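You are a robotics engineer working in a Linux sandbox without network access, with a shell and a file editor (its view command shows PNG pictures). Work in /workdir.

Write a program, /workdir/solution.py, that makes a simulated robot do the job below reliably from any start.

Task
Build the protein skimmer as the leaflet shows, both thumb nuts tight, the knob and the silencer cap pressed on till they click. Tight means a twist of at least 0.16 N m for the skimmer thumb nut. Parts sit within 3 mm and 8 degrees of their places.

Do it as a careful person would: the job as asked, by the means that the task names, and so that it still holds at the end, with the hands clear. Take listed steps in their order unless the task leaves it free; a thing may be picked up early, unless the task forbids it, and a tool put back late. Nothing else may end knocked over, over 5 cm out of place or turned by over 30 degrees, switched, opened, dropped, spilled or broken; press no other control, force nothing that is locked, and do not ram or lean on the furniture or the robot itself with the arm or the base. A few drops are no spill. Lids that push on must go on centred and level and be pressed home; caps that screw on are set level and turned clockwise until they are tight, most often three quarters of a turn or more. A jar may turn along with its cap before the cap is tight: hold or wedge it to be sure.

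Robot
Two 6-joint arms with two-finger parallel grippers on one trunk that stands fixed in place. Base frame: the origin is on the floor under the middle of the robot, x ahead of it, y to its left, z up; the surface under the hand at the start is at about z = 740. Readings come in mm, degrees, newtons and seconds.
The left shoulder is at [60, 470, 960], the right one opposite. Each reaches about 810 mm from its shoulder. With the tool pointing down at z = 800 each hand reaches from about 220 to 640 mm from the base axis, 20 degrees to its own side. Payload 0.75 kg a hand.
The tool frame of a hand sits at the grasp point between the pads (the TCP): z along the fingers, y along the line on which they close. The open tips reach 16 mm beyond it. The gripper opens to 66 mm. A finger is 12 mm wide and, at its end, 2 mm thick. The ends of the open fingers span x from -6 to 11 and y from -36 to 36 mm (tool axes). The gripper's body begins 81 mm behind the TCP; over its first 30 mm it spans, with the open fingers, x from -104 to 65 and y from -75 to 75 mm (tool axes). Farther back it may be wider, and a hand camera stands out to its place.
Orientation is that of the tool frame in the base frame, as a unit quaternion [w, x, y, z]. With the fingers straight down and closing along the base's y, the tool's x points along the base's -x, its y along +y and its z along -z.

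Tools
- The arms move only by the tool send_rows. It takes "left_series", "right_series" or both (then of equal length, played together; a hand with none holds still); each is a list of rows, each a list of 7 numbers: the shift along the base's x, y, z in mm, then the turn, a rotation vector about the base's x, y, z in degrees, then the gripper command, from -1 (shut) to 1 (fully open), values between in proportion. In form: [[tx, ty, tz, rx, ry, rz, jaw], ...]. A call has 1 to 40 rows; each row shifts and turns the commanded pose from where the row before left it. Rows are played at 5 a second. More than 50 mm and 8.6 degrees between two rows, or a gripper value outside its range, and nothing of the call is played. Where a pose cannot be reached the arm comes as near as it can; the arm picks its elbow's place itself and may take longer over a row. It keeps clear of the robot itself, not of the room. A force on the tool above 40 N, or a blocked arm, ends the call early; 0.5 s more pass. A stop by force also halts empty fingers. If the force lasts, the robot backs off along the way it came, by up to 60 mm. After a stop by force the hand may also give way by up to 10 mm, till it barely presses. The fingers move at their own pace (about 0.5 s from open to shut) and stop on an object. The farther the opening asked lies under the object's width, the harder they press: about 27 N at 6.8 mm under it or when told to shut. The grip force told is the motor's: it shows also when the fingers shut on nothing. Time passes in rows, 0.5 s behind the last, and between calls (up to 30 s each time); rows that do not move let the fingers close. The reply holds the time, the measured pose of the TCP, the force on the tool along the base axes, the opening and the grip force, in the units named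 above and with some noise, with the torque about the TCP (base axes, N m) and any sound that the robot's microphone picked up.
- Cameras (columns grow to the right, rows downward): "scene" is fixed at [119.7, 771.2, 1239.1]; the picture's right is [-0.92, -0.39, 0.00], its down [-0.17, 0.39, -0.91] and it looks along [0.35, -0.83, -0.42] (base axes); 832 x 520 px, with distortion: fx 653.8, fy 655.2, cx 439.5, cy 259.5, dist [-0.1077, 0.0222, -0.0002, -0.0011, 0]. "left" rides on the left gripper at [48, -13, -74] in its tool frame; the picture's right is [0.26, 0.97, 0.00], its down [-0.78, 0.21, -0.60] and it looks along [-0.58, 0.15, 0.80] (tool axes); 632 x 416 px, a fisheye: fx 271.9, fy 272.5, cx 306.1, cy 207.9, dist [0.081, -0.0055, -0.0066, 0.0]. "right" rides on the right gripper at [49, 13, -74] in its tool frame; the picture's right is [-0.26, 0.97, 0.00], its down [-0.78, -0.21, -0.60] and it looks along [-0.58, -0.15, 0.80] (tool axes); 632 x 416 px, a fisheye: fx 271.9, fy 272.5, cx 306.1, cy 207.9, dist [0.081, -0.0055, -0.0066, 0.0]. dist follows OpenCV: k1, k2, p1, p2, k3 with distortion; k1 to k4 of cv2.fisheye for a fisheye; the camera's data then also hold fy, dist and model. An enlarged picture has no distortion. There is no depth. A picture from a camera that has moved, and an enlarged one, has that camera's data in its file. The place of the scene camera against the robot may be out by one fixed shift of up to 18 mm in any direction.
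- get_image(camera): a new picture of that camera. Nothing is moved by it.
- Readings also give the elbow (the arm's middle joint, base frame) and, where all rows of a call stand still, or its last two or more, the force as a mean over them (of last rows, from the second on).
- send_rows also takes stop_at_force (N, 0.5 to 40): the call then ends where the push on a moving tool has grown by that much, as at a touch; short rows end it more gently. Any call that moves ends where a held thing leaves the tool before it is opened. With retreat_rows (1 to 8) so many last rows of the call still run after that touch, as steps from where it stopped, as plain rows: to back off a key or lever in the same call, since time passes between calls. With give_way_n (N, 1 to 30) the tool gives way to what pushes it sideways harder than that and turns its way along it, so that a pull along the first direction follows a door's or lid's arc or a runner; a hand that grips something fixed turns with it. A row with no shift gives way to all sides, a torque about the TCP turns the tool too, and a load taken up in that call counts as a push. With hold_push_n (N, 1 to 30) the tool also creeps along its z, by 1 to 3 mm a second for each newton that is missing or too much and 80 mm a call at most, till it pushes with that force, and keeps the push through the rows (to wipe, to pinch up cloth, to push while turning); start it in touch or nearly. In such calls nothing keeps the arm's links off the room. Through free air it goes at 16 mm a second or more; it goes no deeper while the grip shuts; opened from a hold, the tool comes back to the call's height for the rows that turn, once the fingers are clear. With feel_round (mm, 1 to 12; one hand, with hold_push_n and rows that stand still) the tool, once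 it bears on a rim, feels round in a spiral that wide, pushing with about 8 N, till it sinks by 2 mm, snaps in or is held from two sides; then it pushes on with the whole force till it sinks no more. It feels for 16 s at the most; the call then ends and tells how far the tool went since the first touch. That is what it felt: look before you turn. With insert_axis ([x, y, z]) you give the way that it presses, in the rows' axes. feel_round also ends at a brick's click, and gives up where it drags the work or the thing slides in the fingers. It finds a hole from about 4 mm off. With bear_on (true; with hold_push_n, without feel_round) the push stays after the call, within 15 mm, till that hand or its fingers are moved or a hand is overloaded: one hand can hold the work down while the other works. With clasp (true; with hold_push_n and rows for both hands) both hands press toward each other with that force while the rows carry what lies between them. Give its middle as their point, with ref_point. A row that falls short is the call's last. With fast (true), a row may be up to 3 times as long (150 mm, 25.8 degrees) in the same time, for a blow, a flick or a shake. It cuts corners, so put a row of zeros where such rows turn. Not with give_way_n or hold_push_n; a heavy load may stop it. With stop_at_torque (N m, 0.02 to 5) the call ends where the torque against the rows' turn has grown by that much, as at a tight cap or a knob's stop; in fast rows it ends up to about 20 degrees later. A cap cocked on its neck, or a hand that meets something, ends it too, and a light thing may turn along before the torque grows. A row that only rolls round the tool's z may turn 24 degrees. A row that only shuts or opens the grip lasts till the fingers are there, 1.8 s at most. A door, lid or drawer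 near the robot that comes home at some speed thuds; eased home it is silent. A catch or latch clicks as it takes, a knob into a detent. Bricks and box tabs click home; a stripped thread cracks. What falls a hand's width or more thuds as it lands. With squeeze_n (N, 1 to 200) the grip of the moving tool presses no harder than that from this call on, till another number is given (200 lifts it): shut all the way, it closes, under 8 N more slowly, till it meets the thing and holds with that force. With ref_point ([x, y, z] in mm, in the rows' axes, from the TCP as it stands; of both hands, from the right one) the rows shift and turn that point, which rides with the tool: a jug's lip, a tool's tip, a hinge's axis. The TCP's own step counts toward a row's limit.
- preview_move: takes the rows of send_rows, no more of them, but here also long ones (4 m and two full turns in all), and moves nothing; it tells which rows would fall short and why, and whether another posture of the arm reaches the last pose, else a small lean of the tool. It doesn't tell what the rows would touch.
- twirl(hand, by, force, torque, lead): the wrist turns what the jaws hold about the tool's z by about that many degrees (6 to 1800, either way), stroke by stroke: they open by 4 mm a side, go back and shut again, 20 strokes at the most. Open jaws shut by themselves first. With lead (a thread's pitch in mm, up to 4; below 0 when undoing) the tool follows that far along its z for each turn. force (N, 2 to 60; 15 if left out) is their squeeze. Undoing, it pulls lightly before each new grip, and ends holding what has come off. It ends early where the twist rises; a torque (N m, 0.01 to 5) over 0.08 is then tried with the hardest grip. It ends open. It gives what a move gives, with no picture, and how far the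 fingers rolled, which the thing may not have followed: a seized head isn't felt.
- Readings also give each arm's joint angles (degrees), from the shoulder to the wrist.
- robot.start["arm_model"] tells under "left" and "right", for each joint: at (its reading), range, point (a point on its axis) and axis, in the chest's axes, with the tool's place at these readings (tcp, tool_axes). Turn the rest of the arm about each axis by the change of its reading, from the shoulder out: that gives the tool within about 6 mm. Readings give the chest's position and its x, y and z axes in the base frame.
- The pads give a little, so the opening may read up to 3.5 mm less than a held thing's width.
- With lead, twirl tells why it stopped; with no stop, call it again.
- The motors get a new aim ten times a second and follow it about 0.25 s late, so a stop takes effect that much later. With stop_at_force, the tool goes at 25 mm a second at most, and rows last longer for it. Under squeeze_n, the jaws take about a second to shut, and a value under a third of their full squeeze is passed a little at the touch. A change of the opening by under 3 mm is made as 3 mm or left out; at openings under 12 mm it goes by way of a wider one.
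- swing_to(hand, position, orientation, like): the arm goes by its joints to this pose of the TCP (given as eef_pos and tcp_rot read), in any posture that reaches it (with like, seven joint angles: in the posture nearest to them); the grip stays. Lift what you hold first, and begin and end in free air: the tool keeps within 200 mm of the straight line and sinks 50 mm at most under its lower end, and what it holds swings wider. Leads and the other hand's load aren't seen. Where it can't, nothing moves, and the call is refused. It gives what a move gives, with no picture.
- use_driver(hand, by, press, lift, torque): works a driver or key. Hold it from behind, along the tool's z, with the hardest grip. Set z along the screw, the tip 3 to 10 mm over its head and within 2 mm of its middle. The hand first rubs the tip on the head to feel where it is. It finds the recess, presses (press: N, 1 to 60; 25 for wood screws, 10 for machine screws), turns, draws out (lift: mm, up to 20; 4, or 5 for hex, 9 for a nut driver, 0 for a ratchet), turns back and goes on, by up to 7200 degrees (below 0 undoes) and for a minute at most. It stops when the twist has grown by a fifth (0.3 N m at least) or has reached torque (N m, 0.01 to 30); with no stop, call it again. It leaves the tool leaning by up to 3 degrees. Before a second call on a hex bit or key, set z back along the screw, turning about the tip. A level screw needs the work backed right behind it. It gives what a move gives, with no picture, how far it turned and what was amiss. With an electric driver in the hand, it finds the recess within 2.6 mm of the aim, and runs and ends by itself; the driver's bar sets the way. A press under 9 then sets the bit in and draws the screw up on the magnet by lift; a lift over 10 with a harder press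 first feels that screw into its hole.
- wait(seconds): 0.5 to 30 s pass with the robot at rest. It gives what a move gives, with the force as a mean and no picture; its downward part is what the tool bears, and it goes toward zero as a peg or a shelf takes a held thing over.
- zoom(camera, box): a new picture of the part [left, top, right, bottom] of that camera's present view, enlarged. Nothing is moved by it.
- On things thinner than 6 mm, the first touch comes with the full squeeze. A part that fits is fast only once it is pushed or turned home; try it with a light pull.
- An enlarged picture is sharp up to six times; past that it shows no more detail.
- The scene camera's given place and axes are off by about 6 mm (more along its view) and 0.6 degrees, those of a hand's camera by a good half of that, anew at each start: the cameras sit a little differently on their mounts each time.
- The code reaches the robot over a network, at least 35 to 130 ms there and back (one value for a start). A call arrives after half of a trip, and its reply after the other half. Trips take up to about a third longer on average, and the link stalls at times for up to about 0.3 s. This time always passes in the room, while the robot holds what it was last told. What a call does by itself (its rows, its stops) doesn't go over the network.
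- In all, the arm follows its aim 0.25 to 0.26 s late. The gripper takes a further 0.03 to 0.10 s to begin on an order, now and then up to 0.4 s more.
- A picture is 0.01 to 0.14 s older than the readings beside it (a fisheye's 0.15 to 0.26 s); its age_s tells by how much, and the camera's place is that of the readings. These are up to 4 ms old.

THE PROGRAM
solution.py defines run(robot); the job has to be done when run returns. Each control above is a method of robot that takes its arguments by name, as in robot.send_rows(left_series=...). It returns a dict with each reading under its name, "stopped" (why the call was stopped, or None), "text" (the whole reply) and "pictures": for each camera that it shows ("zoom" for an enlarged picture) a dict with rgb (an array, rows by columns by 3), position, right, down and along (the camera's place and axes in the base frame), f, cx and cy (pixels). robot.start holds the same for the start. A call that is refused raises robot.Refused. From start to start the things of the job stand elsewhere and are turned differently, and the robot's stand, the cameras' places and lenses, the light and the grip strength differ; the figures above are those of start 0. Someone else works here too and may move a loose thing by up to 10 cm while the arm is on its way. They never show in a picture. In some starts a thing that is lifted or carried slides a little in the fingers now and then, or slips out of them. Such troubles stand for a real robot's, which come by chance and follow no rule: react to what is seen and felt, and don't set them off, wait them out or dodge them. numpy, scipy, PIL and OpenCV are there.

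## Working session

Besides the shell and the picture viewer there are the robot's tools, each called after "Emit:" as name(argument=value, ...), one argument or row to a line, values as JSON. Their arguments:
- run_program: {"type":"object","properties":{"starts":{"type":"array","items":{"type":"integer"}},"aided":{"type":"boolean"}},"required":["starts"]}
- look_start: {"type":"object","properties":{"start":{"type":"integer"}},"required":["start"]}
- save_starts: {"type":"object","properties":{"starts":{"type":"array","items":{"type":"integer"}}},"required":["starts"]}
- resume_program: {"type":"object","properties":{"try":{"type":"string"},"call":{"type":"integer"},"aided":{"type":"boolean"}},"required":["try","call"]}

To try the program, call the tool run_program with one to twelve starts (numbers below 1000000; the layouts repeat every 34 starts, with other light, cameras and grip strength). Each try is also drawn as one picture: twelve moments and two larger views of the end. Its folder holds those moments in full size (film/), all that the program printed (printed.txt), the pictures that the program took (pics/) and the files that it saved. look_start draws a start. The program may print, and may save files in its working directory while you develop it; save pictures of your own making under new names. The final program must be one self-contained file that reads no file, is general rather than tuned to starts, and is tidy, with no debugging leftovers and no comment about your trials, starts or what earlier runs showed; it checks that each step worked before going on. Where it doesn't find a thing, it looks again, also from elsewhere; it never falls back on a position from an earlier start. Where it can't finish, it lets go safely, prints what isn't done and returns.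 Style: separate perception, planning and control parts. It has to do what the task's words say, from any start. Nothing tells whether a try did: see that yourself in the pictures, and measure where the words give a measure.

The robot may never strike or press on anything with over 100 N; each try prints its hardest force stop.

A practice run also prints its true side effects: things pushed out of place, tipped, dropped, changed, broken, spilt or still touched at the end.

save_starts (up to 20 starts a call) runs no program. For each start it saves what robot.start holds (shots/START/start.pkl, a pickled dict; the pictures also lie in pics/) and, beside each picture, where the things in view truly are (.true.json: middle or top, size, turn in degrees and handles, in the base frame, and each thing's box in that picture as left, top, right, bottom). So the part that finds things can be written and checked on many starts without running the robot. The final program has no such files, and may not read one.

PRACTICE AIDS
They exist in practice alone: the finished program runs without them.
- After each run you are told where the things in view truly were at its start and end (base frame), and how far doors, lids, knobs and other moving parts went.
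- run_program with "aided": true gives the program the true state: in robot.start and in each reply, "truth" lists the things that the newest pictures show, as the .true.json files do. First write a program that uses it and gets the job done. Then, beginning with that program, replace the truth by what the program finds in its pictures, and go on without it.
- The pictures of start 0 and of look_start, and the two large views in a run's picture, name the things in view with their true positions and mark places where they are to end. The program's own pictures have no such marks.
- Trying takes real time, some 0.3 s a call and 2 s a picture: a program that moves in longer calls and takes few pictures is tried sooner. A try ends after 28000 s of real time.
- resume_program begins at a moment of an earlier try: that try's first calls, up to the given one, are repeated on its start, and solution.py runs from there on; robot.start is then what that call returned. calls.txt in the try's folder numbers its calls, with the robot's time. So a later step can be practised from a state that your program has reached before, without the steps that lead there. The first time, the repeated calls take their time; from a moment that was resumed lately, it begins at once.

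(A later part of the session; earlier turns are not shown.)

```bash
cd /workdir; cat src/f_eyes.py src/g_arm.py
```

```text
# ======================================================================
# Perception: cameras
# ======================================================================

def camera_pose(data):
    U, _, V = np.linalg.svd(np.array([data["right"], data["down"], data["along"]]).T)
    return pose(data["position"], U @ V)


class Camera:
    """The scene camera, or the one on an arm."""

    SHARPEST_BOX = 100

    def __init__(self, robot, name, estimate, arm=None):
        self.robot, self.name, self.arm = robot, name, arm
        self.lens = robot.start["pictures"][name]
        self.size = np.array(self.lens["rgb"].shape[1::-1])
        self.table = Picture(self.lens).table
        if arm is None:
            self.frame = Frame(estimate, None, camera_pose(self.lens), spreads(11, 11, 0.6, 0.6))
        else:
            self.mount = inv(arm.read_pose) @ camera_pose(self.lens)
            self.frame = Frame(estimate, arm.tool, self.mount, spreads(2.8, 2.8, 0.35, 0.35))

    def pixels(self, points):
        """Where points of the room lie in the camera's own, distorted picture."""
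        seen, lens = apply(inv(self.frame.T), points), self.lens
        angle = np.arctan2(np.linalg.norm(seen[:, :2], axis=1), seen[:, 2])[:, None]
        out = np.tan(np.minimum(angle, 0.9)) if self.arm is None else np.minimum(angle, 1.3)
        out = out * (1 + lens["dist"][0] * out ** 2 + lens["dist"][1] * out ** 4)
        return unit(seen[:, :2]) * out * lens["f"] + [lens["cx"], lens["cy"]]

    def take(self, points=None, margin=6):
        """An enlarged picture round some points of the room, or of the whole view; None if they are out of view."""
        low, high = np.zeros(2), self.size
        if points is not None:
            pixels = self.pixels(points)
            low, high = np.maximum(pixels.min(0) - margin, 0), np.minimum(pixels.max(0) + margin, self.size)
            if np.any(high - low < 2 * margin):
                return None
            lacking = np.maximum(self.SHARPEST_BOX - (high - low), 0) / 2
            low, high = np.maximum(low - lacking, 0), np.minimum(high + lacking, self.size)
        data = self.robot.zoom(camera=self.name, box=[int(v) for v in (*low, *high)])["pictures"]["zoom"]
        if self.arm is not None:
            self.arm.take_pose(camera_pose(data) @ inv(self.mount), self.arm.joints.read, 0.15 * DEG)
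        picture = Picture(data, self.table)
        if picture.table_share > 0.3:
            self.table = picture.table
        return picture


class Thing:
    """A part of the kit, or a stand that parts lie on."""

    def __init__(self, name, kind, estimate):
        self.name, self.kind, self.solids = name, kind, SHAPES[kind]
        self.corners = bounds(self.solids)
        self.height = self.corners[:, 2].max()
        self.round = all(isinstance(solid, Lathe) for solid in self.solids)
        self.radius = self.corners[:, 0].max()
        on_top = [r for solid in self.solids if isinstance(solid, Lathe) for r, z in solid.a if z == self.height]
        self.rim = sum(on_top) / 2
        self.frame = Frame(estimate, None, np.eye(4), spreads())
        self.located = self.clicked = False

    @property
    def T(self):
        return self.frame.T

    def standing_spread(self, level):
        """How far off the pose of a thing that stands on the table may be."""
        return spreads(level, 0.1, 0.03, 0 if self.round else 0.7 * level)


class World:
    """The arms, the cameras and the things, and how pictures correct what is known of them."""

    def __init__(self, robot):
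        self.estimate = estimate = Estimate()
        self.arms = [Arm(robot, side, estimate) for side in ("left", "right")]
        self.scene = Camera(robot, "scene", estimate)
        self.eyes = {arm: Camera(robot, arm.side, estimate, arm) for arm in self.arms}
        self.things = {name: Thing(name, name, estimate) for name in SHAPES if name != "thumb nut"}
        self.things.update({name: Thing(name, "thumb nut", estimate) for name in ("first nut", "second nut")})
        self.table_edge = PLATFORM_X

    def other(self, arm):
        return self.arms[arm is self.arms[0]]

    def located(self):
        return [thing for thing in self.things.values() if thing.located]

    def jostle(self, thing, amount):
        """A thing may have shifted within its play, and so may all that it stands on."""
        for each in self.located():
            if each is thing or thing.frame.hangs_on(each.frame):
                play = spreads(0.1, 0.1, 0.1, 0 if each.round else 0.1) * (amount if each is thing else 0.5)
                self.estimate.loosen(each.frame, play if each.frame.parent else each.standing_spread(0.3 * amount) * [1, 1, 0, 0, 0, 1])

    def slipped(self, arm, thing, amount):
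        """A held thing may have slid or swung between the pads."""
        self.estimate.loosen(thing.frame, amount * np.array([1, 0.2, 1, 0.4 * DEG, 2 * DEG, 0.7 * DEG]), arm.T @ pose(PADS))

    def in_view(self, camera, picture, but):
        """What may hide a thing or show behind it: solids, their pose in the camera's axes, and whether that is fixed."""
        back = inv(camera.frame.T)
        placed = [(thing.solids, thing.T, not thing.frame.hangs_on(but)) for thing in self.located() if thing.frame is not but]
        for arm in self.arms:
            bodies = arm.bodies(arm.angles, None if arm.tool is but else arm.width, arm is not camera.arm)
            placed += [(solids, T, True) for solids, T in bodies]
        shown = [(table_top(self.table_edge), back, True)]
        for solids, T, fixed in placed:
            corners = apply(back @ T, bounds(solids))
            pixels = picture.project(corners)
            if np.any(corners[:, 2] > 0) and np.all((pixels.max(0) > 0) & (pixels.min(0) < picture.size)):
                shown.append((solids, back @ T, fixed))
        return shown

    def fit(self, camera, picture, solids, frame):
        guess, covariance = self.estimate.expected(frame, camera.frame)
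        return Fit(picture, solids, guess, covariance, self.in_view(camera, picture, frame)).run()

    def accept(self, camera, fit, frame):
        """Takes a fit into the estimate, allowing for the faults of the shapes."""
        sight = fit.T[:3, 3]
        doubt = np.diag(spreads(0.06, 0.06, 0.04, 0.04) ** 2)
        doubt[:3, :3] += np.outer(sight, sight) * 0.007 ** 2
        soften = np.linalg.inv(np.eye(6) + fit.information @ doubt)
        pull = fit.pull - fit.information @ twist_between(fit.guess, fit.T)
        self.estimate.observe(frame, camera.frame, fit.T, soften @ fit.information, soften @ pull)

    def picture(self, camera, points=None, margin=6):
        if any(arm.unsettled for arm in self.arms):
            reply = camera.robot.wait(seconds=0.5)
            for arm in self.arms:
                arm.take(reply)
                arm.unsettled = False
        return camera.take(points, margin)

    def look(self, camera, *things, around=None):
        """Measures things in one new picture; gives those that were seen well."""
        if around is None:
            around = np.vstack([apply(thing.T, thing.corners) for thing in things])
        picture, seen = self.picture(camera, around), []
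        for thing in things if picture is not None else ():
            fit = self.fit(camera, picture, thing.solids, thing.frame)
            if fit.quality > 0.3 and fit.count > 30:
                self.accept(camera, fit, thing.frame)
                seen.append(thing)
        return seen

    def look_at_fingers(self, arm):
        camera = self.eyes[arm]
        picture = self.picture(camera, apply(arm.T, [[4, -40, 16], [4, 40, 16], [-10, 0, -10]]))
        fit = self.fit(camera, picture, fingers(arm.width), arm.tool)
        if fit.quality > 0.4:
            self.accept(camera, fit, arm.tool)


# ======================================================================
# Control: one soft arm
# ======================================================================

class Trouble(Exception):
    """A step did not go as planned."""


class Stopped(Trouble):
    """The robot ended a move early."""


class Arm:
    """Moves a tool to true poses, making up for the sag and friction of the joints."""

    OPEN = 66.0
    STIFFNESS = np.array([43, 265, 227, 10.4, 37, 10.4]) * 1000
    PLAY = spreads(0.25, 0.25, 0.06, 0.1)

    def __init__(self, robot, side, estimate):
        self.robot, self.side, self.estimate = robot, side, estimate
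        self.sign = 1 if side == "left" else -1
        self.origin = np.round(np.add(robot.start["chest position"], robot.start["arm_model"][side]["point"][1]))
        self.shoulder = Frame(estimate, None, pose(self.origin + 4 * EX), spreads(3, 1.5, 0.3, 0.3))
        self.joints = Joints(estimate, self.shoulder)
        self.tool = Frame(estimate, self.joints, np.eye(4), self.PLAY)
        self.opening, self.push, self.extra_sag = self.OPEN, 0.0, np.zeros(6)
        self.clicks = 0
        self.take(robot.start)
        self.last_aim, self.command, self.unsettled = self.joints.read, forward(self.joints.read), False

    @property
    def T(self):
        return self.tool.T

    @property
    def angles(self):
        return self.joints.angles

    def bodies(self, q, width=OPEN, with_camera=True):
        """The solids of the hand and the links at some joint angles, with their poses; no width leaves out the fingers."""
        joints = apply(self.shoulder.T, chain(q)[0])
        hand = HAND_BODY + hand_camera(self.sign) * with_camera + ([] if width is None else fingers(width))
        links = [(ARM_LINK, pose(a, turn_onto(EZ, unit(b - a)))) for a, b in zip(joints[1:3], joints[2:4])]
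        return [(hand, self.pose_at(q)), *links]

    def take(self, reply):
        """Notes the readings of a reply."""
        self.text, self.stopped = reply["text"], reply["stopped"]
        self.clicks += any(sound in (reply.get("heard") or "") for sound in ("snap", "click"))
        self.width = reply[f"{self.side}_grip_width"]
        self.force = np.array(reply[f"{self.side}_force"])
        self.torque = np.array(reply[f"{self.side}_ft_torque"])
        q = np.radians(np.delete(reply[f"{self.side}_joint angles"], 2))
        q[[0, 3, 5]] *= -self.sign
        self.read_pose = pose(reply[f"{self.side}_eef_pos"], from_quaternion(reply[f"{self.side}_tcp_rot"]))
        self.take_pose(self.read_pose, q, 0.035 * DEG)

    def take_pose(self, T, q, spread):
        """Sharpens joint angles by a read pose of the tool."""
        weights = 1 / spreads(0.07, 0.07, 0.04, 0.04)
        A = np.vstack([jacobian(q) * weights[:, None], np.eye(6) / spread])
        b = np.concatenate([twist_between(forward(q), shifted(T, -self.origin)) * weights, np.zeros(6)])
        q = q + np.linalg.lstsq(A, b, rcond=None)[0]
        self.estimate.fade(self.tool, 0.96 * math.exp(-norm(q - self.joints.read) / 0.3), self.PLAY)
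        self.joints.read = q
        self.joints.correct()

    def solve(self, T, limits=True):
        """The true joint angles for a true pose of the tool, or None."""
        return inverse(inv(self.shoulder.T) @ T @ inv(self.tool.local), limits)

    def pose_at(self, q):
        return self.shoulder.T @ forward(q) @ self.tool.local

    def azimuth(self, point):
        return math.atan2(point[1] - self.origin[1], point[0] - self.origin[0])

    def sag(self, q):
        return np.radians([0, 0.17, 0.16, 1.0, 0.5, 0]) * weight_torques(q) + self.extra_sag

    def friction(self, q):
        return np.radians([0.26, 0.11 * max(weight_torques(q)[1], 4), 0.48, 0.17, 0.12, 0.18])

    def aim(self, q, coming_from):
        """What the motors must be told so that the joints come to rest at true angles."""
        return q - self.joints.offsets - self.sag(q) + self.friction(q) * np.tanh((q - coming_from) / (0.02 * DEG))

    def send(self, aims, **options):
        """Plays motor aims as rows, adding rows where they lie too far apart."""
        rows, jaw = [], float(np.clip(2 * self.opening / self.OPEN - 1, -1, 1))
        for aim in aims:
            target = forward(aim)
            step = twist_between(self.command, target)
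            count = int(max(norm(step[:3]) / 49, norm(step[3:]) / (8.5 * DEG))) + 1
            rows += [[*(step / spreads(1, 1, 1, 1) / count).tolist(), jaw]] * count
            self.command = target
        self.last_aim, self.unsettled = aims[-1], True
        for first in range(0, len(rows), 40):
            self.take(self.robot.send_rows(**{f"{self.side}_series": rows[first:first + 40]}, **options))
            if self.stopped or "out of reach" in self.text:
                why = self.stopped or f"the {self.side} arm fell short"
                self.anchor()
                raise Stopped(why)

    def anchor(self):
        """Tells the arm outright to stay where it is, so that the pose that rows count from is known."""
        self.last_aim, self.push, self.unsettled = self.aim(self.angles, self.angles), 0.0, True
        self.command = forward(self.last_aim)
        self.take(self.robot.swing_to(hand=self.side, position=(self.command[:3, 3] + self.origin).tolist(),
                                      orientation=[float(v) for v in to_quaternion(self.command[:3, :3])]))

    def follow(self, path, push=0.0, **options):
        """Goes through true joint angles, one to a row; to push down, each joint is bent as far as that force bends it."""
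        pushes = np.linspace(self.push, push, len(path) + 1)[1:]
        self.push = push
        self.send([self.aim(q, before) - force * jacobian(q)[2] / self.STIFFNESS
                   for before, q, force in zip([self.angles, *path], path, pushes)], **options)

    def rest(self, seconds=0.5):
        self.take(self.robot.wait(seconds=seconds))

    def swing(self, *stations):
        """Goes through joint angles by the joints, easing into the last."""
        path = []
        for a, b in zip([self.angles, *stations], stations):
            for count in range(int(np.abs(b - a).max() / (9 * DEG)) + 1, 80):
                poses = [forward(a + (b - a) * k / count) for k in range(count + 1)]
                steps = np.array([twist_between(A, B) for A, B in zip(poses, poses[1:])]) / spreads(42, 42, 7.6, 7.6)
                if np.linalg.norm(steps.reshape(-1, 3), axis=1).max() < 1:
                    break
            path += [a + (b - a) * (k + 1) / count for k in range(count)]
        before = [self.angles, *path][-2]
        self.extra_sag = 0.5 * self.extra_sag
        self.follow(path[:-1] + [before + (path[-1] - before) * share for share in (0.65, 0.93, 1)])

    def straight(self, start, end, step):
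        """Joint angles along a straight line between two poses of the tool."""
        twist = twist_between(start, end)
        count = int(max(norm(twist[:3]) / step, norm(twist[3:]) / (7 * DEG))) + 1
        path = [self.solve(nudged(start, twist * (k + 1) / count), limits=False) for k in range(count)]
        if any(q is None for q in path):
            raise Trouble(f"the {self.side} arm cannot reach along its way")
        return path

    def move(self, T, step=15.0, **options):
        self.follow(self.straight(self.T, T, step), **options)

    def settle(self, T, level=0.5, height=1.0, tries=9):
        """Corrects the tool's place until the readings put it at a pose."""
        for count in range(tries):
            miss = twist_between(self.T, T)
            if max(norm(miss[:2]) / level, abs(miss[2]) / height) < 1 + 0.12 * count:
                return
            self.move(T)
            if min(norm(miss[:3]), norm(twist_between(self.T, T)[:3])) > 5:
                self.relax()
                raise Trouble(f"the {self.side} hand met something")
            error = np.clip(self.angles - self.solve(T, limits=False), -DEG, DEG)
            self.extra_sag = 0.95 * self.extra_sag + (0.2 + 0.25 * np.abs(error) / DEG) * error

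    def grip(self, opening, **options):
        """Opens or shuts the fingers while the arm stays."""
        self.opening = opening
        self.send([self.last_aim], **options)

    def relax(self):
        """Takes the strain out of the joints where they are."""
        self.follow([self.angles] * 2)
```

```bash
cd /workdir; cat src/h_plan.py
```

```text
# ======================================================================
# Planning: clearance, ways through the air, grasps and places
# ======================================================================

SPINS = np.radians(np.arange(0, 360, 15))
LEANS = np.radians([0, 10, -10, 20, -20, 28, -28, 35, -35, 41, 46, 52])


def surface(solids, spacing):
    return np.vstack([solid.surface(spacing) for solid in solids])


@functools.lru_cache
def cloud(kind):
    return surface(SHAPES[kind], 5.0)


def beyond(value, limit, scale):
    """A cost that grows with the square of how far a value lies past a limit."""
    return max((value - limit) / scale, 0.0) ** 2


class Obstacles:
    """Points to keep clear of."""

    def __init__(self, clouds):
        self.points = np.vstack([np.zeros((0, 3)), *clouds])

    @classmethod
    def of_things(cls, placed):
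        return cls(apply(T, cloud(thing.kind)) for thing, T in placed)

    @classmethod
    def of_arm(cls, arm, *postures):
        return cls(apply(T, surface(solids, 22.0)) for q in postures for solids, T in arm.bodies(q))

    def near(self, point, radius):
        return Obstacles([self.points[np.linalg.norm(self.points[:, :2] - point[:2], axis=1) < radius]])

    def gap(self, solids, T, enough):
        """The distance to some solids at a pose, if it is less than enough."""
        lowest = apply(T, bounds(solids))[:, 2].min()
        x, y, z = points = apply(inv(T), self.points[self.points[:, 2] > lowest - enough]).T.copy()
        for solid in solids:
            low, high = solid.low - max(enough, 0), solid.high + max(enough, 0)
            near = (z > low[2]) & (z < high[2]) & (x > low[0]) & (x < high[0]) & (y > low[1]) & (y < high[1])
            if near.any():
                enough = min(enough, solid.distance(points[:, near].T).min())
        return enough


def height_over_table(solids, T):
    """How far blocks stay from the table, and from the platform that the arms stand on."""
    x, _, z = apply(T, np.vstack([solid.corners for solid in solids])).T
    return np.minimum(z - TABLE_Z, np.maximum(x - PLATFORM_X, z - PLATFORM_Z)).min()


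def posture_cost(q):
    """Low where the elbow is bent, the wrist is far from straight and no joint is near its end."""
    if q is None:
        return math.inf
    _, _, elbow, twist, pitch, roll = q / DEG
    return beyond(elbow, 52, -18) + beyond(pitch, 35, -14) + (twist / 75) ** 2 + 0.5 * (roll / 150) ** 4


def grasp(thing, spin, lean, side=1):
    """The tool's pose in a part's axes."""
    grip, R = GRIPS[thing.kind], tool_axes(spin, lean)
    return pose([*grip.centre, grip.height] + side * grip.wall * R[:, 1] - R @ PADS, R)


def touch(thing, spin, lean):
    """The tool's pose in a part's axes with the fingertips resting on its top."""
    R = tool_axes(spin, lean)
    return pose(thing.height * EZ - R @ (PADS + [5 * np.sign(lean), 0, 2]), R)


def touch_width(thing):
    return 2 * thing.rim - (4 if thing.kind == "large seal" else 1.7)


def open_width(thing):
    return min(GRIPS[thing.kind].width + 12, Arm.OPEN)


def approach_height(thing, T, tool):
    """How far the tool must rise from a grasp till the fingertips are well above the part."""
    return apply(T, thing.corners)[:, 2].max() - apply(tool, PADS)[2] + 24


def home_posture(arm):
    return arm.solve(pose([250, 380 * arm.sign, 1030], tool_axes(-0.4 * arm.sign)))


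class Carry(NamedTuple):
    """An arm takes a part by a grasp and sets it at a pose."""
    cost: float = math.inf
    arm: Arm = None
    grasp: np.ndarray = None
    goal: np.ndarray = None


class Planner:
    def __init__(self, world):
        self.world = world
        self.reserved = []

    def standing(self, *but):
        """The things that stand in the room, with their poses."""
        return [(thing, thing.T) for thing in self.world.located()
                if thing not in but and not any(thing.frame.hangs_on(arm.tool) for arm in self.world.arms)]

    def way(self, arm, goal):
        """Joint angles to pass on the lowest free way to a posture, or None."""
        things = Obstacles.of_things(self.standing())
        other = self.world.other(arm)
        neighbour = Obstacles.of_arm(other, other.angles)
        held = [thing for thing in self.world.located() if thing.frame.parent is arm.tool]

        def gap(q):
            bodies = arm.bodies(q, max(arm.opening, arm.width))
            floor = height_over_table(*bodies[0]) + 8
            for thing in held:
                bodies.append((thing.solids, arm.pose_at(q) @ thing.frame.local))
                floor = min(floor, apply(bodies[-1][1], thing.corners)[:, 2].min() - TABLE_Z + 8)
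            return min(floor, *(min(things.gap(*body, 22), neighbour.gap(*body, 50) - 28) for body in bodies))

        def free(stations, margin):
            for a, b in zip([start, *stations], stations):
                for share in np.linspace(0, 1, int(np.abs(b - a) @ [520, 350, 250, 200, 200, 110] / 18) + 2)[1:]:
                    q = a + (b - a) * share
                    allowed = min(near - 2 + 0.05 * norm(forward(q)[:3, 3] - point) for point, near in ends)
                    if gap(q) < min(margin, allowed):
                        return False
            return True

        start = arm.angles
        ends = [(forward(q)[:3, 3], gap(q)) for q in (start, goal)]
        lowest = min(point[2] for point, _ in ends)
        for margin in (20, 12, 6):
            if free([goal], margin):
                return [goal]
            for detour, rise in itertools.product((False, True), range(40, 440, 45)):
                middle = (climb(home_posture(arm), lowest + rise) or [home_posture(arm)])[-1:] * detour
                stations = climb(start, lowest + rise) + middle + climb(goal, lowest + rise)[::-1] + [goal]
                if free(stations, margin):
                    return stations
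        return None

    def grasp_costs(self, arm, thing, T, grasps, rise, obstacles, bound, opening=None):
        """For each grasp of a part at a pose, the cost of coming to it from above."""
        hand, tips = HAND_BODY + hand_camera(arm.sign), fingers(opening or open_width(thing))
        itself = Obstacles.of_things([(thing, T)])
        costs = np.full(len(grasps), math.inf)
        for k, G in enumerate(grasps):
            tool = T @ G
            cost = posture_cost(arm.solve(tool))
            if cost >= bound[k] or min(height_over_table(tips, tool) - 1.2, height_over_table(hand, tool) - 6) < 0:
                continue
            top = max(rise, approach_height(thing, T, tool))
            cost = max(cost, 0.7 * posture_cost(arm.solve(raised(tool, top + 8))))
            gap = 14.0
            for up in np.linspace(4, top, 3) if cost < bound[k] else ():
                at = raised(tool, up)
                gap = obstacles.gap(tips, at, obstacles.gap(hand, at, gap + 4) - 4)
                if gap < 2.5 or itself.gap(tips, at, 3) < 1.5 or itself.gap(hand, at, 8) < 7:
                    break
            else:
                costs[k] = cost + beyond(gap, 14, -7)
        return costs

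    def carry(self, thing, start, goal, rise=0.0, leans=LEANS, bound=math.inf, placed=None):
        """The best way for one arm to take a part from one pose to another."""
        everything = Obstacles.of_things(self.standing(thing) if placed is None else placed)
        here, there = (everything.near(T[:3, 3], 260) for T in (start, goal))
        best, lift = Carry(bound), GRIPS[thing.kind].lift
        for lean, arm, side in itertools.product(leans, self.world.arms, (1, -1) if GRIPS[thing.kind].wall else (1,)):
            own = (lean / (28 * DEG)) ** 2 + 0.3 * (lean < 0)
            if own >= best.cost:
                continue
            grasps = [grasp(thing, spin, lean, side) for spin in SPINS]
            taking = own + self.grasp_costs(arm, thing, start, grasps, lift, here, np.full(len(SPINS), best.cost - own))
            first = np.full(len(SPINS), taking.argmin()) if thing.round else np.arange(len(SPINS))
            if taking.min() >= best.cost:
                continue
            left = np.where(np.isinf(taking[first]), 0, min(best.cost, 1e9) - taking[first])
            total = taking[first] + self.grasp_costs(arm, thing, goal, grasps, rise, there, left)
            k = total.argmin()
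            if total[k] < best.cost:
                best = Carry(total[k], arm, grasps[first[k]], spun(goal, SPINS[k] - SPINS[first[k]]))
        return best if best.arm else Carry()

    def push(self, thing, goal):
        """The best way to push a part down to a pose with the fingertips, one of them on its higher side."""
        obstacles, best = Obstacles.of_things(self.standing(thing)).near(goal[:3, 3], 260), Carry()
        for lean, arm in itertools.product(LEANS[:7], self.world.arms):
            touches = [touch(thing, spin, lean) for spin in SPINS]
            own = (lean / (10 * DEG)) ** 2 + np.array([
                norm(twist_between(arm.T, goal @ G) / spreads(300, 300, 180, 180))
                + (np.cross(thing.T[:3, 2], (goal @ G)[:3, 1])[2] / (3 * DEG)) ** 2 for G in touches])
            costs = own + self.grasp_costs(arm, thing, goal, touches, thing.T[2, 3] - goal[2, 3] + 24, obstacles,
                                           best.cost - own, touch_width(thing) + 5)
            if costs.min() < best.cost:
                best = Carry(costs.min(), arm, touches[costs.argmin()], goal)
        return best

    def crowded(self, arm, poses):
        """Whether the other arm is too near for the tool to go to some poses."""
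        other = self.world.other(arm)
        neighbour = Obstacles.of_arm(other, other.angles)
        postures = [arm.solve(T, limits=False) for T in poses]
        return any(neighbour.gap(*body, 35) < 35 for q in postures if q is not None for body in arm.bodies(q))

    def free_places(self, thing):
        """Poses on the table at which a part would stand clear of everything, the handiest first."""
        taken = np.vstack([apply(T, cloud(other.kind))[::3, :2] for other, T in self.standing(thing)])
        radius = np.linalg.norm(cloud(thing.kind)[:, :2], axis=1).max()
        spots = lattice(np.arange(270, 600, 20), np.arange(-480, 481, 20)).astype(float)
        room = cKDTree(taken).query(spots)[0] - radius
        for other, T in self.reserved:
            room = np.minimum(room, cKDTree(apply(T, cloud(other.kind))[:, :2]).query(spots)[0] - radius - 35)
        reach = np.min([np.linalg.norm(spots - arm.origin[:2], axis=1) for arm in self.world.arms], axis=0)
        cost = np.abs(reach - 470) / 100 + np.linalg.norm(spots - thing.T[:2, 3], axis=1) / 300 + 2 * ramp(room, 50, 10)
        cost[(room < 12) | (spots[:, 0] - radius < self.world.table_edge + 20)] = math.inf
        while cost.min() < math.inf:
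            spot = spots[cost.argmin()]
            cost[np.linalg.norm(spots - spot, axis=1) < 55] = math.inf
            for turn in (0,) if thing.round else (0, 1, -1, 2):
                yield pose([*spot, TABLE_Z], rot_z(yaw_of(thing.T) + turn * math.pi / 2))

    def aside(self, thing):
        """A carry of a part to a free place."""
        best = Carry()
        for count, place in enumerate(self.free_places(thing)):
            best = min(best, self.carry(thing, thing.T, place, bound=best.cost), key=lambda carry: carry.cost)
            if best.cost < 1 + 0.5 * count:
                break
        return best

    def route(self, thing, goal, rise=0.0, leans=LEANS):
        """The carries that bring a part to a pose: one, or two with a new grasp on the table between them."""
        direct = self.carry(thing, thing.T, goal, rise, leans)
        best, bound = [direct] if direct.arm else [], direct.cost - 3
        for count, place in enumerate(self.free_places(thing)):
            if bound < 1.5 + 0.4 * count:
                break
            second = self.carry(thing, place, goal, rise, leans, bound)
            first = self.carry(thing, thing.T, place, bound=bound - second.cost) if second.arm else second
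            if first.arm:
                best, bound = [first, second], first.cost + second.cost
        return best

    def in_the_way(self, T):
        """The things that would stand too near the base at a pose."""
        plate, near = SHAPES["base"][0], []
        for thing, at in self.standing(self.world.things["base"]):
            points = apply(inv(T) @ at, cloud(thing.kind)[::4]) * [1, 1, 0] + 6 * EZ
            roomy = thing.round and thing.kind not in ("pump", "bubble plate", "body tube")
            if thing.frame.parent is None and plate.distance(points).min() < (35 if roomy else 14):
                near.append(thing)
        return near

    def work_place(self):
        """A pose for the base at which both arms reach it well and the nuts can be turned from straight above."""
        base, plate = self.world.things["base"], self.world.things["cone plate"]
        shoulders = np.array([arm.origin[:2] for arm in self.world.arms])
        poses = [pose([x, y, TABLE_Z], rot_z(yaw)) for x, y, yaw in lattice(range(290, 420, 15), range(-120, 121, 20), SPINS[::2])]
        ranked = []
        for T in [base.T] + poses:
            studs = apply(T, [step.seat for step in LEAFLET if step.finish == "screw"])
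            reach = np.linalg.norm(studs[:, None, :2] - shoulders, axis=2)
            if reach.min(1).max() < 565 and apply(T, base.corners)[:, 0].min() > self.world.table_edge + 5:
                near = self.in_the_way(T)
                if all(thing.round for thing in near):
                    cost = beyond(reach.mean(0).max(), 530, 35) + beyond(reach.min(1).max(), 520, 30) + len(near)
                    ranked.append((cost, T, near))
        best, bound = None, math.inf
        for count, (cost, T, near) in enumerate(sorted(ranked, key=lambda entry: entry[0])):
            if cost + 0.15 * count >= bound:
                break
            if not np.allclose(T, base.T):
                cost += 1 + 0.5 * min(self.carry(base, base.T, T, placed=self.standing(base, *near)).cost, 30)
            if cost < bound:
                placed = self.standing(base, plate, *near) + [(base, T)]
                cost += 0.5 * min(self.carry(plate, plate.T, T @ pose((0, -10, 127)), 35, placed=placed).cost, 10)
            if cost < bound:
                best, bound = T, cost
        return best

    def viewpoints(self, arm, point, clear_of=(), distances=(230, 280, 340), hidden_by=(), radius=25.0):
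        """Postures from which a hand's camera sees a point from the side, the best first."""
        things = Obstacles.of_things(self.standing())
        other = self.world.other(arm)
        neighbour = Obstacles.of_arm(other, *(clear_of or [other.angles]))
        placed = [(thing.solids, T) for thing, T in self.standing()] + list(hidden_by)
        ranked = []
        for distance, around, elevation in itertools.product(distances, range(-60, 61, 20), (22, 35, 50)):
            q = view_posture(arm, point, distance, arm.azimuth(point) + around * DEG, elevation * DEG)
            if q is None:
                continue
            bodies = arm.bodies(q, Arm.OPEN)
            if height_over_table(*bodies[0]) < 40 or any(things.gap(*body, 25) < 25 or neighbour.gap(*body, 60) < 60
                                                         for body in bodies):
                continue
            eye = (arm.pose_at(q) @ self.world.eyes[arm].frame.local)[:3, 3]
            targets = point + np.linspace(-radius, radius, 7)[:, None] * unit(np.cross(point - eye, EZ))
            depth = cast_rays([(solids, shifted(T, -eye)) for solids, T in placed], unit(targets - eye))[0]
            cost = 6 * np.mean(depth < distance - radius - 15) + distance / 100 + elevation / 30 + norm(q - arm.angles) / 3
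            ranked.append((cost + 0.5 * posture_cost(q) + beyond(eye[0], 200, -70), q))
        return [q for _, q in sorted(ranked, key=lambda entry: entry[0])]


def climb(q, level):
    """Postures that take the tool straight up to a level over the shoulder, drawing it in where the arm is too short."""
    T, stations = forward(q), []
    rise = level - T[2, 3]
    for up in np.linspace(0, rise, int(rise / 70) + 2)[1:] if rise > 5 else ():
        wrist = T[:3, 3] - T[:3, 2] * HAND + up * EZ
        wrist[2] = min(wrist[2], 480)
        wrist[:2] *= min(1, math.sqrt(599 ** 2 - wrist[2] ** 2) / norm(wrist[:2]))
        higher = inverse(pose(wrist + T[:3, 2] * HAND, T[:3, :3]), limits=False)
        higher[5] = q[5] + wrap(higher[5] - q[5])
        stations.append(np.clip(higher, JOINT_LOW, JOINT_HIGH))
    return stations


def view_posture(arm, point, distance, azimuth, elevation, roll=0.0, squint=0.6):
    """Joint angles at which the hand's camera sees a point, squinting toward the gap between the fingers; or None."""
    sight = rot_z(azimuth) @ rot_y(elevation) @ EX
    R = tool_axes(azimuth, 0, roll)
    R = turn_onto(R @ unit([-squint, 0.27 * squint * arm.sign, 1]), sight) @ R
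    return arm.solve(pose(point - sight * distance - R @ [48, -13 * arm.sign, -74], R))


def overlook(arm, point, distance=370.0, around=0.0, roll=0.0):
    """Joint angles at which the hand's camera looks steeply down at a point, or None."""
    views = [(view_posture(arm, point, distance, arm.azimuth(point) + around, elevation * DEG, roll, 0.35), elevation)
             for elevation in range(50, 90, 5)]
    return min(views, key=lambda view: posture_cost(view[0]) + ((view[1] - 68) / 15) ** 2)[0]
```

```bash
cd /workdir; cat src/j_work.py
```

```text
# ======================================================================
# Control: taking parts, fitting them and pressing them home
# ======================================================================

HOVER, HARDEST_PUSH, PECKS = 14.0, 30.0, 14
STROKE, TIGHT = 156 * DEG, 0.18


def misfit(part, goal):
    """How far a part is from a pose: sideways and upward in mm, and its tilt in degrees."""
    offset = apply(inv(goal), part.T[:3, 3])
    turn = 0 if part.round else abs(wrap(yaw_of(part.T) - yaw_of(goal)))
    return norm(offset[:2]) + 50 * turn, offset[2], angle_between(part.T[:3, 2], goal[:3, 2]) / DEG


class Hands:
    def __init__(self, world, planner):
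        self.world, self.planner, self.estimate = world, planner, world.estimate

    def go(self, arm, q):
        """Goes to a posture, if there is a free way."""
        stations = None if q is None else self.planner.way(arm, q)
        if stations is not None:
            arm.swing(*stations)
        return stations is not None

    def go_home(self, arm):
        if not self.go(arm, home_posture(arm)):
            raise Trouble(f"the {arm.side} arm finds no free way back")

    def travel(self, arm, T, *later):
        """Goes to a pose, first sending the other arm home if it is in the way there or at some later poses."""
        q = arm.solve(T, limits=False)
        if self.planner.crowded(arm, [T, *later]) or not self.go(arm, q):
            self.go_home(self.world.other(arm))
            if not self.go(arm, q):
                raise Trouble(f"the {arm.side} arm finds no free way")

    def watch(self, arm, point, radius, *poses):
        """The cameras for work at a point, after the free hand has gone where it sees that point."""
        other = self.world.other(arm)
        postures = [q for q in (arm.angles, *(arm.solve(T, limits=False) for T in poses)) if q is not None]
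        other.opening = Arm.OPEN
        for q in self.planner.viewpoints(other, point, postures, hidden_by=arm.bodies(arm.angles, arm.width), radius=radius)[:3]:
            if self.go(other, q):
                return [self.world.eyes[arm], self.world.eyes[other]]
        self.go_home(other)
        return [self.world.eyes[arm], self.world.scene]

    def pick(self, thing, carry):
        arm, grip = carry.arm, GRIPS[thing.kind]
        log('pick', thing.name, arm.side, 'lean %.0f cost %.1f' % (math.degrees(math.atan2(-carry.grasp[2, 0], -carry.grasp[2, 2])), carry.cost))  #D
        self.reach(arm, thing, carry.grasp, open_width(thing))
        self.close_on(arm, thing)
        self.estimate.attach(thing.frame, arm.tool)
        self.estimate.loosen(thing.frame, spreads(0.8, 0.5, 1.5, 1.5), arm.T @ pose(PADS))
        arm.move(raised(arm.T, grip.lift), 7)

    def close_on(self, arm, thing):
        grip = GRIPS[thing.kind]
        arm.grip(max(grip.width - grip.pinch, 0))
        log('  width', arm.width)  #D
        if not grip.width - (8 if thing.kind == 'foam' else 4.5) < arm.width < grip.width + 1.5 or arm.width < 1.5:
            raise Trouble(f"the {thing.name} is not between the fingers")

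    def reach(self, arm, thing, G, opening):
        """Makes sure from above that a part is where it should be, and lowers the fingers to a pose in its axes."""
        above = approach_height(thing, thing.T, thing.T @ G)
        arm.opening = max(opening, 45)
        self.travel(arm, raised(thing.T @ G, above), thing.T @ G)
        self.world.jostle(thing, 5)
        if not self.world.look(self.world.eyes[arm], thing):
            raise Trouble(f"the {thing.name} is not where it was")
        arm.opening = opening
        arm.move(raised(thing.T @ G, above - 17), 6)
        arm.settle(raised(thing.T @ G, above - 17), 1.5, 3)
        arm.move(thing.T @ G, 8)
        arm.settle(thing.T @ G, 0.7, 0.4 if GRIPS[thing.kind].wall else 0.8)
        log('  at', twist_between(thing.T @ G, arm.T) / U6)  #D
        if norm(twist_between(thing.T @ G, arm.T)[:3]) > 3:
            raise Trouble(f"the fingers met something at the {thing.name}")

    def tool_for(self, thing, T, up=0.0):
        """Where the tool must be for the part that it holds to stand at a pose."""
        return raised(T, up) @ inv(thing.frame.local)

    def measure_held(self, arm, thing, slip):
        self.world.slipped(arm, thing, slip)
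        if not self.world.look(self.world.eyes[arm], thing):
            raise Trouble(f"the {thing.name} is not seen in the fingers")

    def set_down(self, thing, carry):
        """Stands the held part on the table."""
        arm = carry.arm
        self.measure_held(arm, thing, 1)
        self.travel(arm, self.tool_for(thing, carry.goal, 25), self.tool_for(thing, carry.goal))
        self.measure_held(arm, thing, 1.5)
        arm.move(self.tool_for(thing, carry.goal, 4), 8)
        arm.move(self.tool_for(thing, carry.goal, -1), 2)
        self.release(arm, thing)
        self.estimate.put(thing.frame, None, pose([*thing.T[:2, 3], TABLE_Z], rot_z(yaw_of(thing.T))), thing.standing_spread(2))
        self.withdraw(arm, thing)
        if not self.world.look(self.world.eyes[arm], thing):
            raise Trouble(f"the {thing.name} does not stand where it was set down")

    def release(self, arm, thing, onto=None):
        if arm.push > 3:
            arm.relax()
        self.estimate.attach(thing.frame, onto and onto.frame)
        arm.grip(open_width(thing))

    def withdraw(self, arm, thing):
        arm.move(raised(arm.T, max(approach_height(thing, thing.T, arm.T), 25)), 8)

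    def measure(self, cameras, part, host, point):
        """Measures a part against the skimmer, from the working hand and from aside."""
        base, plate = self.world.things["base"], self.world.things["cone plate"]
        marks = [plate] * (plate.frame.parent is base.frame and plate not in (part, host)) + [host]
        around = np.vstack([apply(part.T, part.corners), point + lattice((-32, 32), (-32, 32), (-22, 5))])
        seen = self.world.look(cameras[1], base) if host is base else []
        seen += self.world.look(cameras[1], *(thing for thing in marks if thing is not base), part, around=around)
        seen += self.world.look(cameras[0], *marks, part, around=around)
        if not set(marks) & set(seen):
            raise Trouble(f"the {host.name} is not seen where it should be")
        if part not in seen:
            raise Trouble(f"the {part.name} is not seen where it should be")

    def fit(self, step, carry):
        """Brings the held part to its seat, and lets go of it there."""
        arm, part, host = carry.arm, self.world.things[step.part], self.world.things[step.host]
        seat = pose(step.seat, rot_z(yaw_of(carry.goal) - yaw_of(host.T)))
        depth = 2.2 if step.finish == "press" else 0.4

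        def tool(up, aside=(0, 0)):
            return self.tool_for(part, host.T @ shifted(seat, [*aside, up]))

        def offset():
            return apply(inv(host.T @ seat), part.T[:3, 3])

        def measure(gate, slip):
            self.world.slipped(arm, part, slip)
            self.world.jostle(host, 1)
            self.measure(cameras, part, host, apply(host.T @ seat, gate * EZ))
            log('  measured', offset(), 'tilt %.1f' % misfit(part, host.T @ seat)[2], 'F', arm.force)  #D

        def inside(gate):
            level, height, tilt = misfit(part, host.T @ seat)
            return level < 1.8 and tilt < 4 and height < gate - depth

        def peck(gate, aside):
            """Comes down on the opening once; gives where the part landed."""
            arm.move(tool(gate + 4, aside), 4)
            arm.settle(tool(gate + 2.5, aside), 0.8, 2, 3)
            log('  aligned', aside, offset())  #D
            arm.move(tool(gate - 1.5, aside), 1.3)
            landed = offset()[:2]
            log('  landed', offset(), arm.force)  #D
            for push in (1, 6):
                if offset()[2] > gate - depth and norm(offset()[:2] - aside) < 2:
                    arm.move(tool(offset()[2] - 2, aside), 1.0, push=push)
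                    log('  pushed', push, offset(), arm.force)  #D
            return landed

        def enter(gate):
            """Pecks where the opening most likely is, till the part is in it."""
            places = lattice(*[np.arange(-3, 3.1, 0.25)] * 2)
            belief, drift = np.exp(-(places ** 2).sum(1) / 1.3), np.zeros(2)
            for count in range(PECKS):
                aside = places[belief.argmax()] - drift
                landed = peck(gate, aside)
                if offset()[2] < gate - depth or count % 2:
                    measure(gate, 0.8)
                if inside(gate):
                    return
                belief *= 1 - 0.8 * np.exp(-((places - landed) ** 2).sum(1) / 1.3)
                drift += (np.clip(landed - aside, -2, 2) - drift) / min(count + 2, 4)
            raise Trouble(f"the {part.name} does not go in")

        self.measure_held(arm, part, 1)
        self.travel(arm, tool(step.gates[0] + HOVER))
        lowest = step.gates[0] - 3 if step.finish == "slip on" else 0
        cameras = self.watch(arm, apply(host.T @ seat, step.gates[0] * EZ), part.radius, tool(lowest))
        self.world.jostle(host, 3)
        for gate in step.gates:
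            self.sink(arm, tool(gate + HOVER), most=10, near=5)
            measure(gate, 1.5 if gate == step.gates[0] else 0.5)
            enter(gate)
        if step.finish == "screw":
            self.screw(arm, part, host, cameras)
        elif step.finish != "slip on":
            part.clicked = self.sink(arm, tool(0), 0 if part.kind == "foam" else 10, 20)
            measure(0, 0.8)  #D
        self.release(arm, part, host)
        self.withdraw(arm, part)
        if step.finish == "slip on":
            self.estimate.put(part.frame, host.frame, raised(seat, 0.3 * lowest), spreads(0.5, 0.3 * lowest, 3, 0))
        self.world.jostle(part, 3)
        self.measure(cameras, part, host, apply(host.T, step.seat))
        log('DONE', part.name, offset(), 'tilt %.1f' % misfit(part, host.T @ seat)[2])  #D
        for _ in range(3):
            if misfit(part, host.T @ seat)[1] > 1.2 and step.finish != "screw" or step.finish == "click" and not part.clicked:
                self.push(step)

    def sink(self, arm, T, least=0.0, most=HARDEST_PUSH, near=0.7):
        """Goes down to a pose, pushing harder while it is held back, and ends with the least force or with a click."""
        push, stride, clicks = 0.0, 6.0, arm.clicks
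        for _ in range(40):
            left = arm.T[2, 3] - T[2, 3]
            if arm.clicks > clicks or push > most or (left < near + arm.push / 15 and arm.push >= least) or left < -3:
                break
            step = np.clip(left, 0.8, stride)
            arm.move(raised(T, left - step), min(2.6, step / 2), push=push)
            log('  sink', push, arm.T[:3, 3] - T[:3, 3], arm.force)  #D
            if left < 1.5 or arm.T[2, 3] - T[2, 3] > left - 0.5 * step:
                push, stride = push + 5, 2.0
            else:
                stride = min(2 * stride, 4 if push else 10)
        if arm.push:
            arm.relax()
        return arm.clicks > clicks

    def push(self, step):
        """Pushes a part down to its seat with the fingertips."""
        part, host = self.world.things[step.part], self.world.things[step.host]
        seat = pose(step.seat, rot_z(yaw_of(part.T) - yaw_of(host.T)))
        _, arm, G, _ = self.planner.push(part, host.T @ seat)
        if arm is None:
            raise Trouble(f"no hand can push the {part.name}")
        proud = misfit(part, host.T @ seat)[1]
        log('push', part.name, arm.side, 'lean %.0f' % math.degrees(math.atan2(-G[2, 0], -G[2, 2])))  #D
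        arm.opening = touch_width(part)
        self.travel(arm, raised(host.T @ seat @ G, proud + 22), host.T @ seat @ G)
        cameras = self.watch(arm, part.T[:3, 3], part.radius, host.T @ seat @ G)
        arm.move(raised(host.T @ seat @ G, proud + 5), 6)
        self.measure(cameras, part, host, part.T[:3, 3])
        arm.settle(raised(host.T @ seat @ G, proud + 2.5), 0.4, 1)
        log('  width', arm.width)  #D
        if proud > 20:
            self.sink(arm, raised(host.T @ seat @ G, proud - 9), most=10)
            self.world.jostle(part, 5); self.estimate.put(part.frame, host.frame, raised(seat, (arm.T @ inv(G))[2, 3] - (host.T @ seat)[2, 3]), spreads(0.5, 1.5, 4, 0)); self.world.look(cameras[1], part, host)  #D
        part.clicked |= self.sink(arm, host.T @ seat @ G, HARDEST_PUSH if step.finish == "click" else 5)
        self.estimate.put(part.frame, host.frame, raised(seat, (arm.T @ inv(G))[2, 3] - (host.T @ seat)[2, 3]), spreads(0.5, 1.5, 2, 0))
        self.measure(cameras, part, host, part.T[:3, 3])  #D
        arm.move(raised(host.T @ seat @ G, proud + 24), 8)
        self.world.jostle(part, 5)
        self.measure(cameras, part, host, part.T[:3, 3])
        log('PUSHED', part.name, apply(inv(host.T @ seat), part.T[:3, 3]), 'tilt %.1f' % misfit(part, host.T @ seat)[2])  #D

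    def screw(self, arm, nut, base, cameras):
        """Runs the held nut down its stud, stroke by stroke, and twists it tight."""
        def turned(start, angle):
            """Joint angles that take the tool clockwise round the stud."""
            stud = pose(nut.T[:3, 3])
            angles = np.linspace(0, angle, int(abs(angle) / (8 * DEG)) + 2)[1:]
            return [arm.solve(spun(stud, -a) @ inv(stud) @ start, limits=False) for a in angles]

        def grip_anew():
            arm.grip(open_width(nut))
            arm.relax()
            self.estimate.loosen(nut.frame, spreads(0, 1))
            self.world.jostle(base, 10)
            self.measure(cameras, nut, base, nut.T[:3, 3])
            log('  nut', nut.frame.local[:3, 3], base.T[:2, 3], '%.1f' % (yaw_of(base.T) / DEG), np.array(idle))  #D
            start = pose(nut.T[:3, 3]) @ grasp(nut, arm.azimuth(nut.T[:3, 3]) + STROKE, 0)
            arm.swing(arm.solve(start, limits=False))
            arm.settle(start, 0.7, 0.8)
            self.close_on(arm, nut)

        self.estimate.attach(nut.frame, base.frame)
        seat, idle = self.world.things["cone plate"].frame.local[2, 3] + 8, []
        for _ in range(12):
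            try:
                arm.follow(turned(arm.T, max(STROKE - arm.angles[5], 0)), push=2, stop_at_torque=0.14)
                idle.append(arm.torque[2])
            except Stopped:
                if nut.frame.local[2, 3] < seat + 2:
                    break
            grip_anew()
        else:
            raise Trouble(f"the {nut.name} does not run down its stud")
        for _ in range(3):
            grip_anew()
            twists = []
            while len(twists) < 4 and sum(twist > TIGHT for twist in twists) < 2:
                arm.follow(turned(arm.T, 15 * DEG), push=3)
                twists.append(arm.torque[2] - np.median(idle))
            log('  twists', np.array(twists), arm.width)  #D
            if max(twists) > TIGHT:
                return
        raise Trouble(f"the {nut.name} does not get tight")
```

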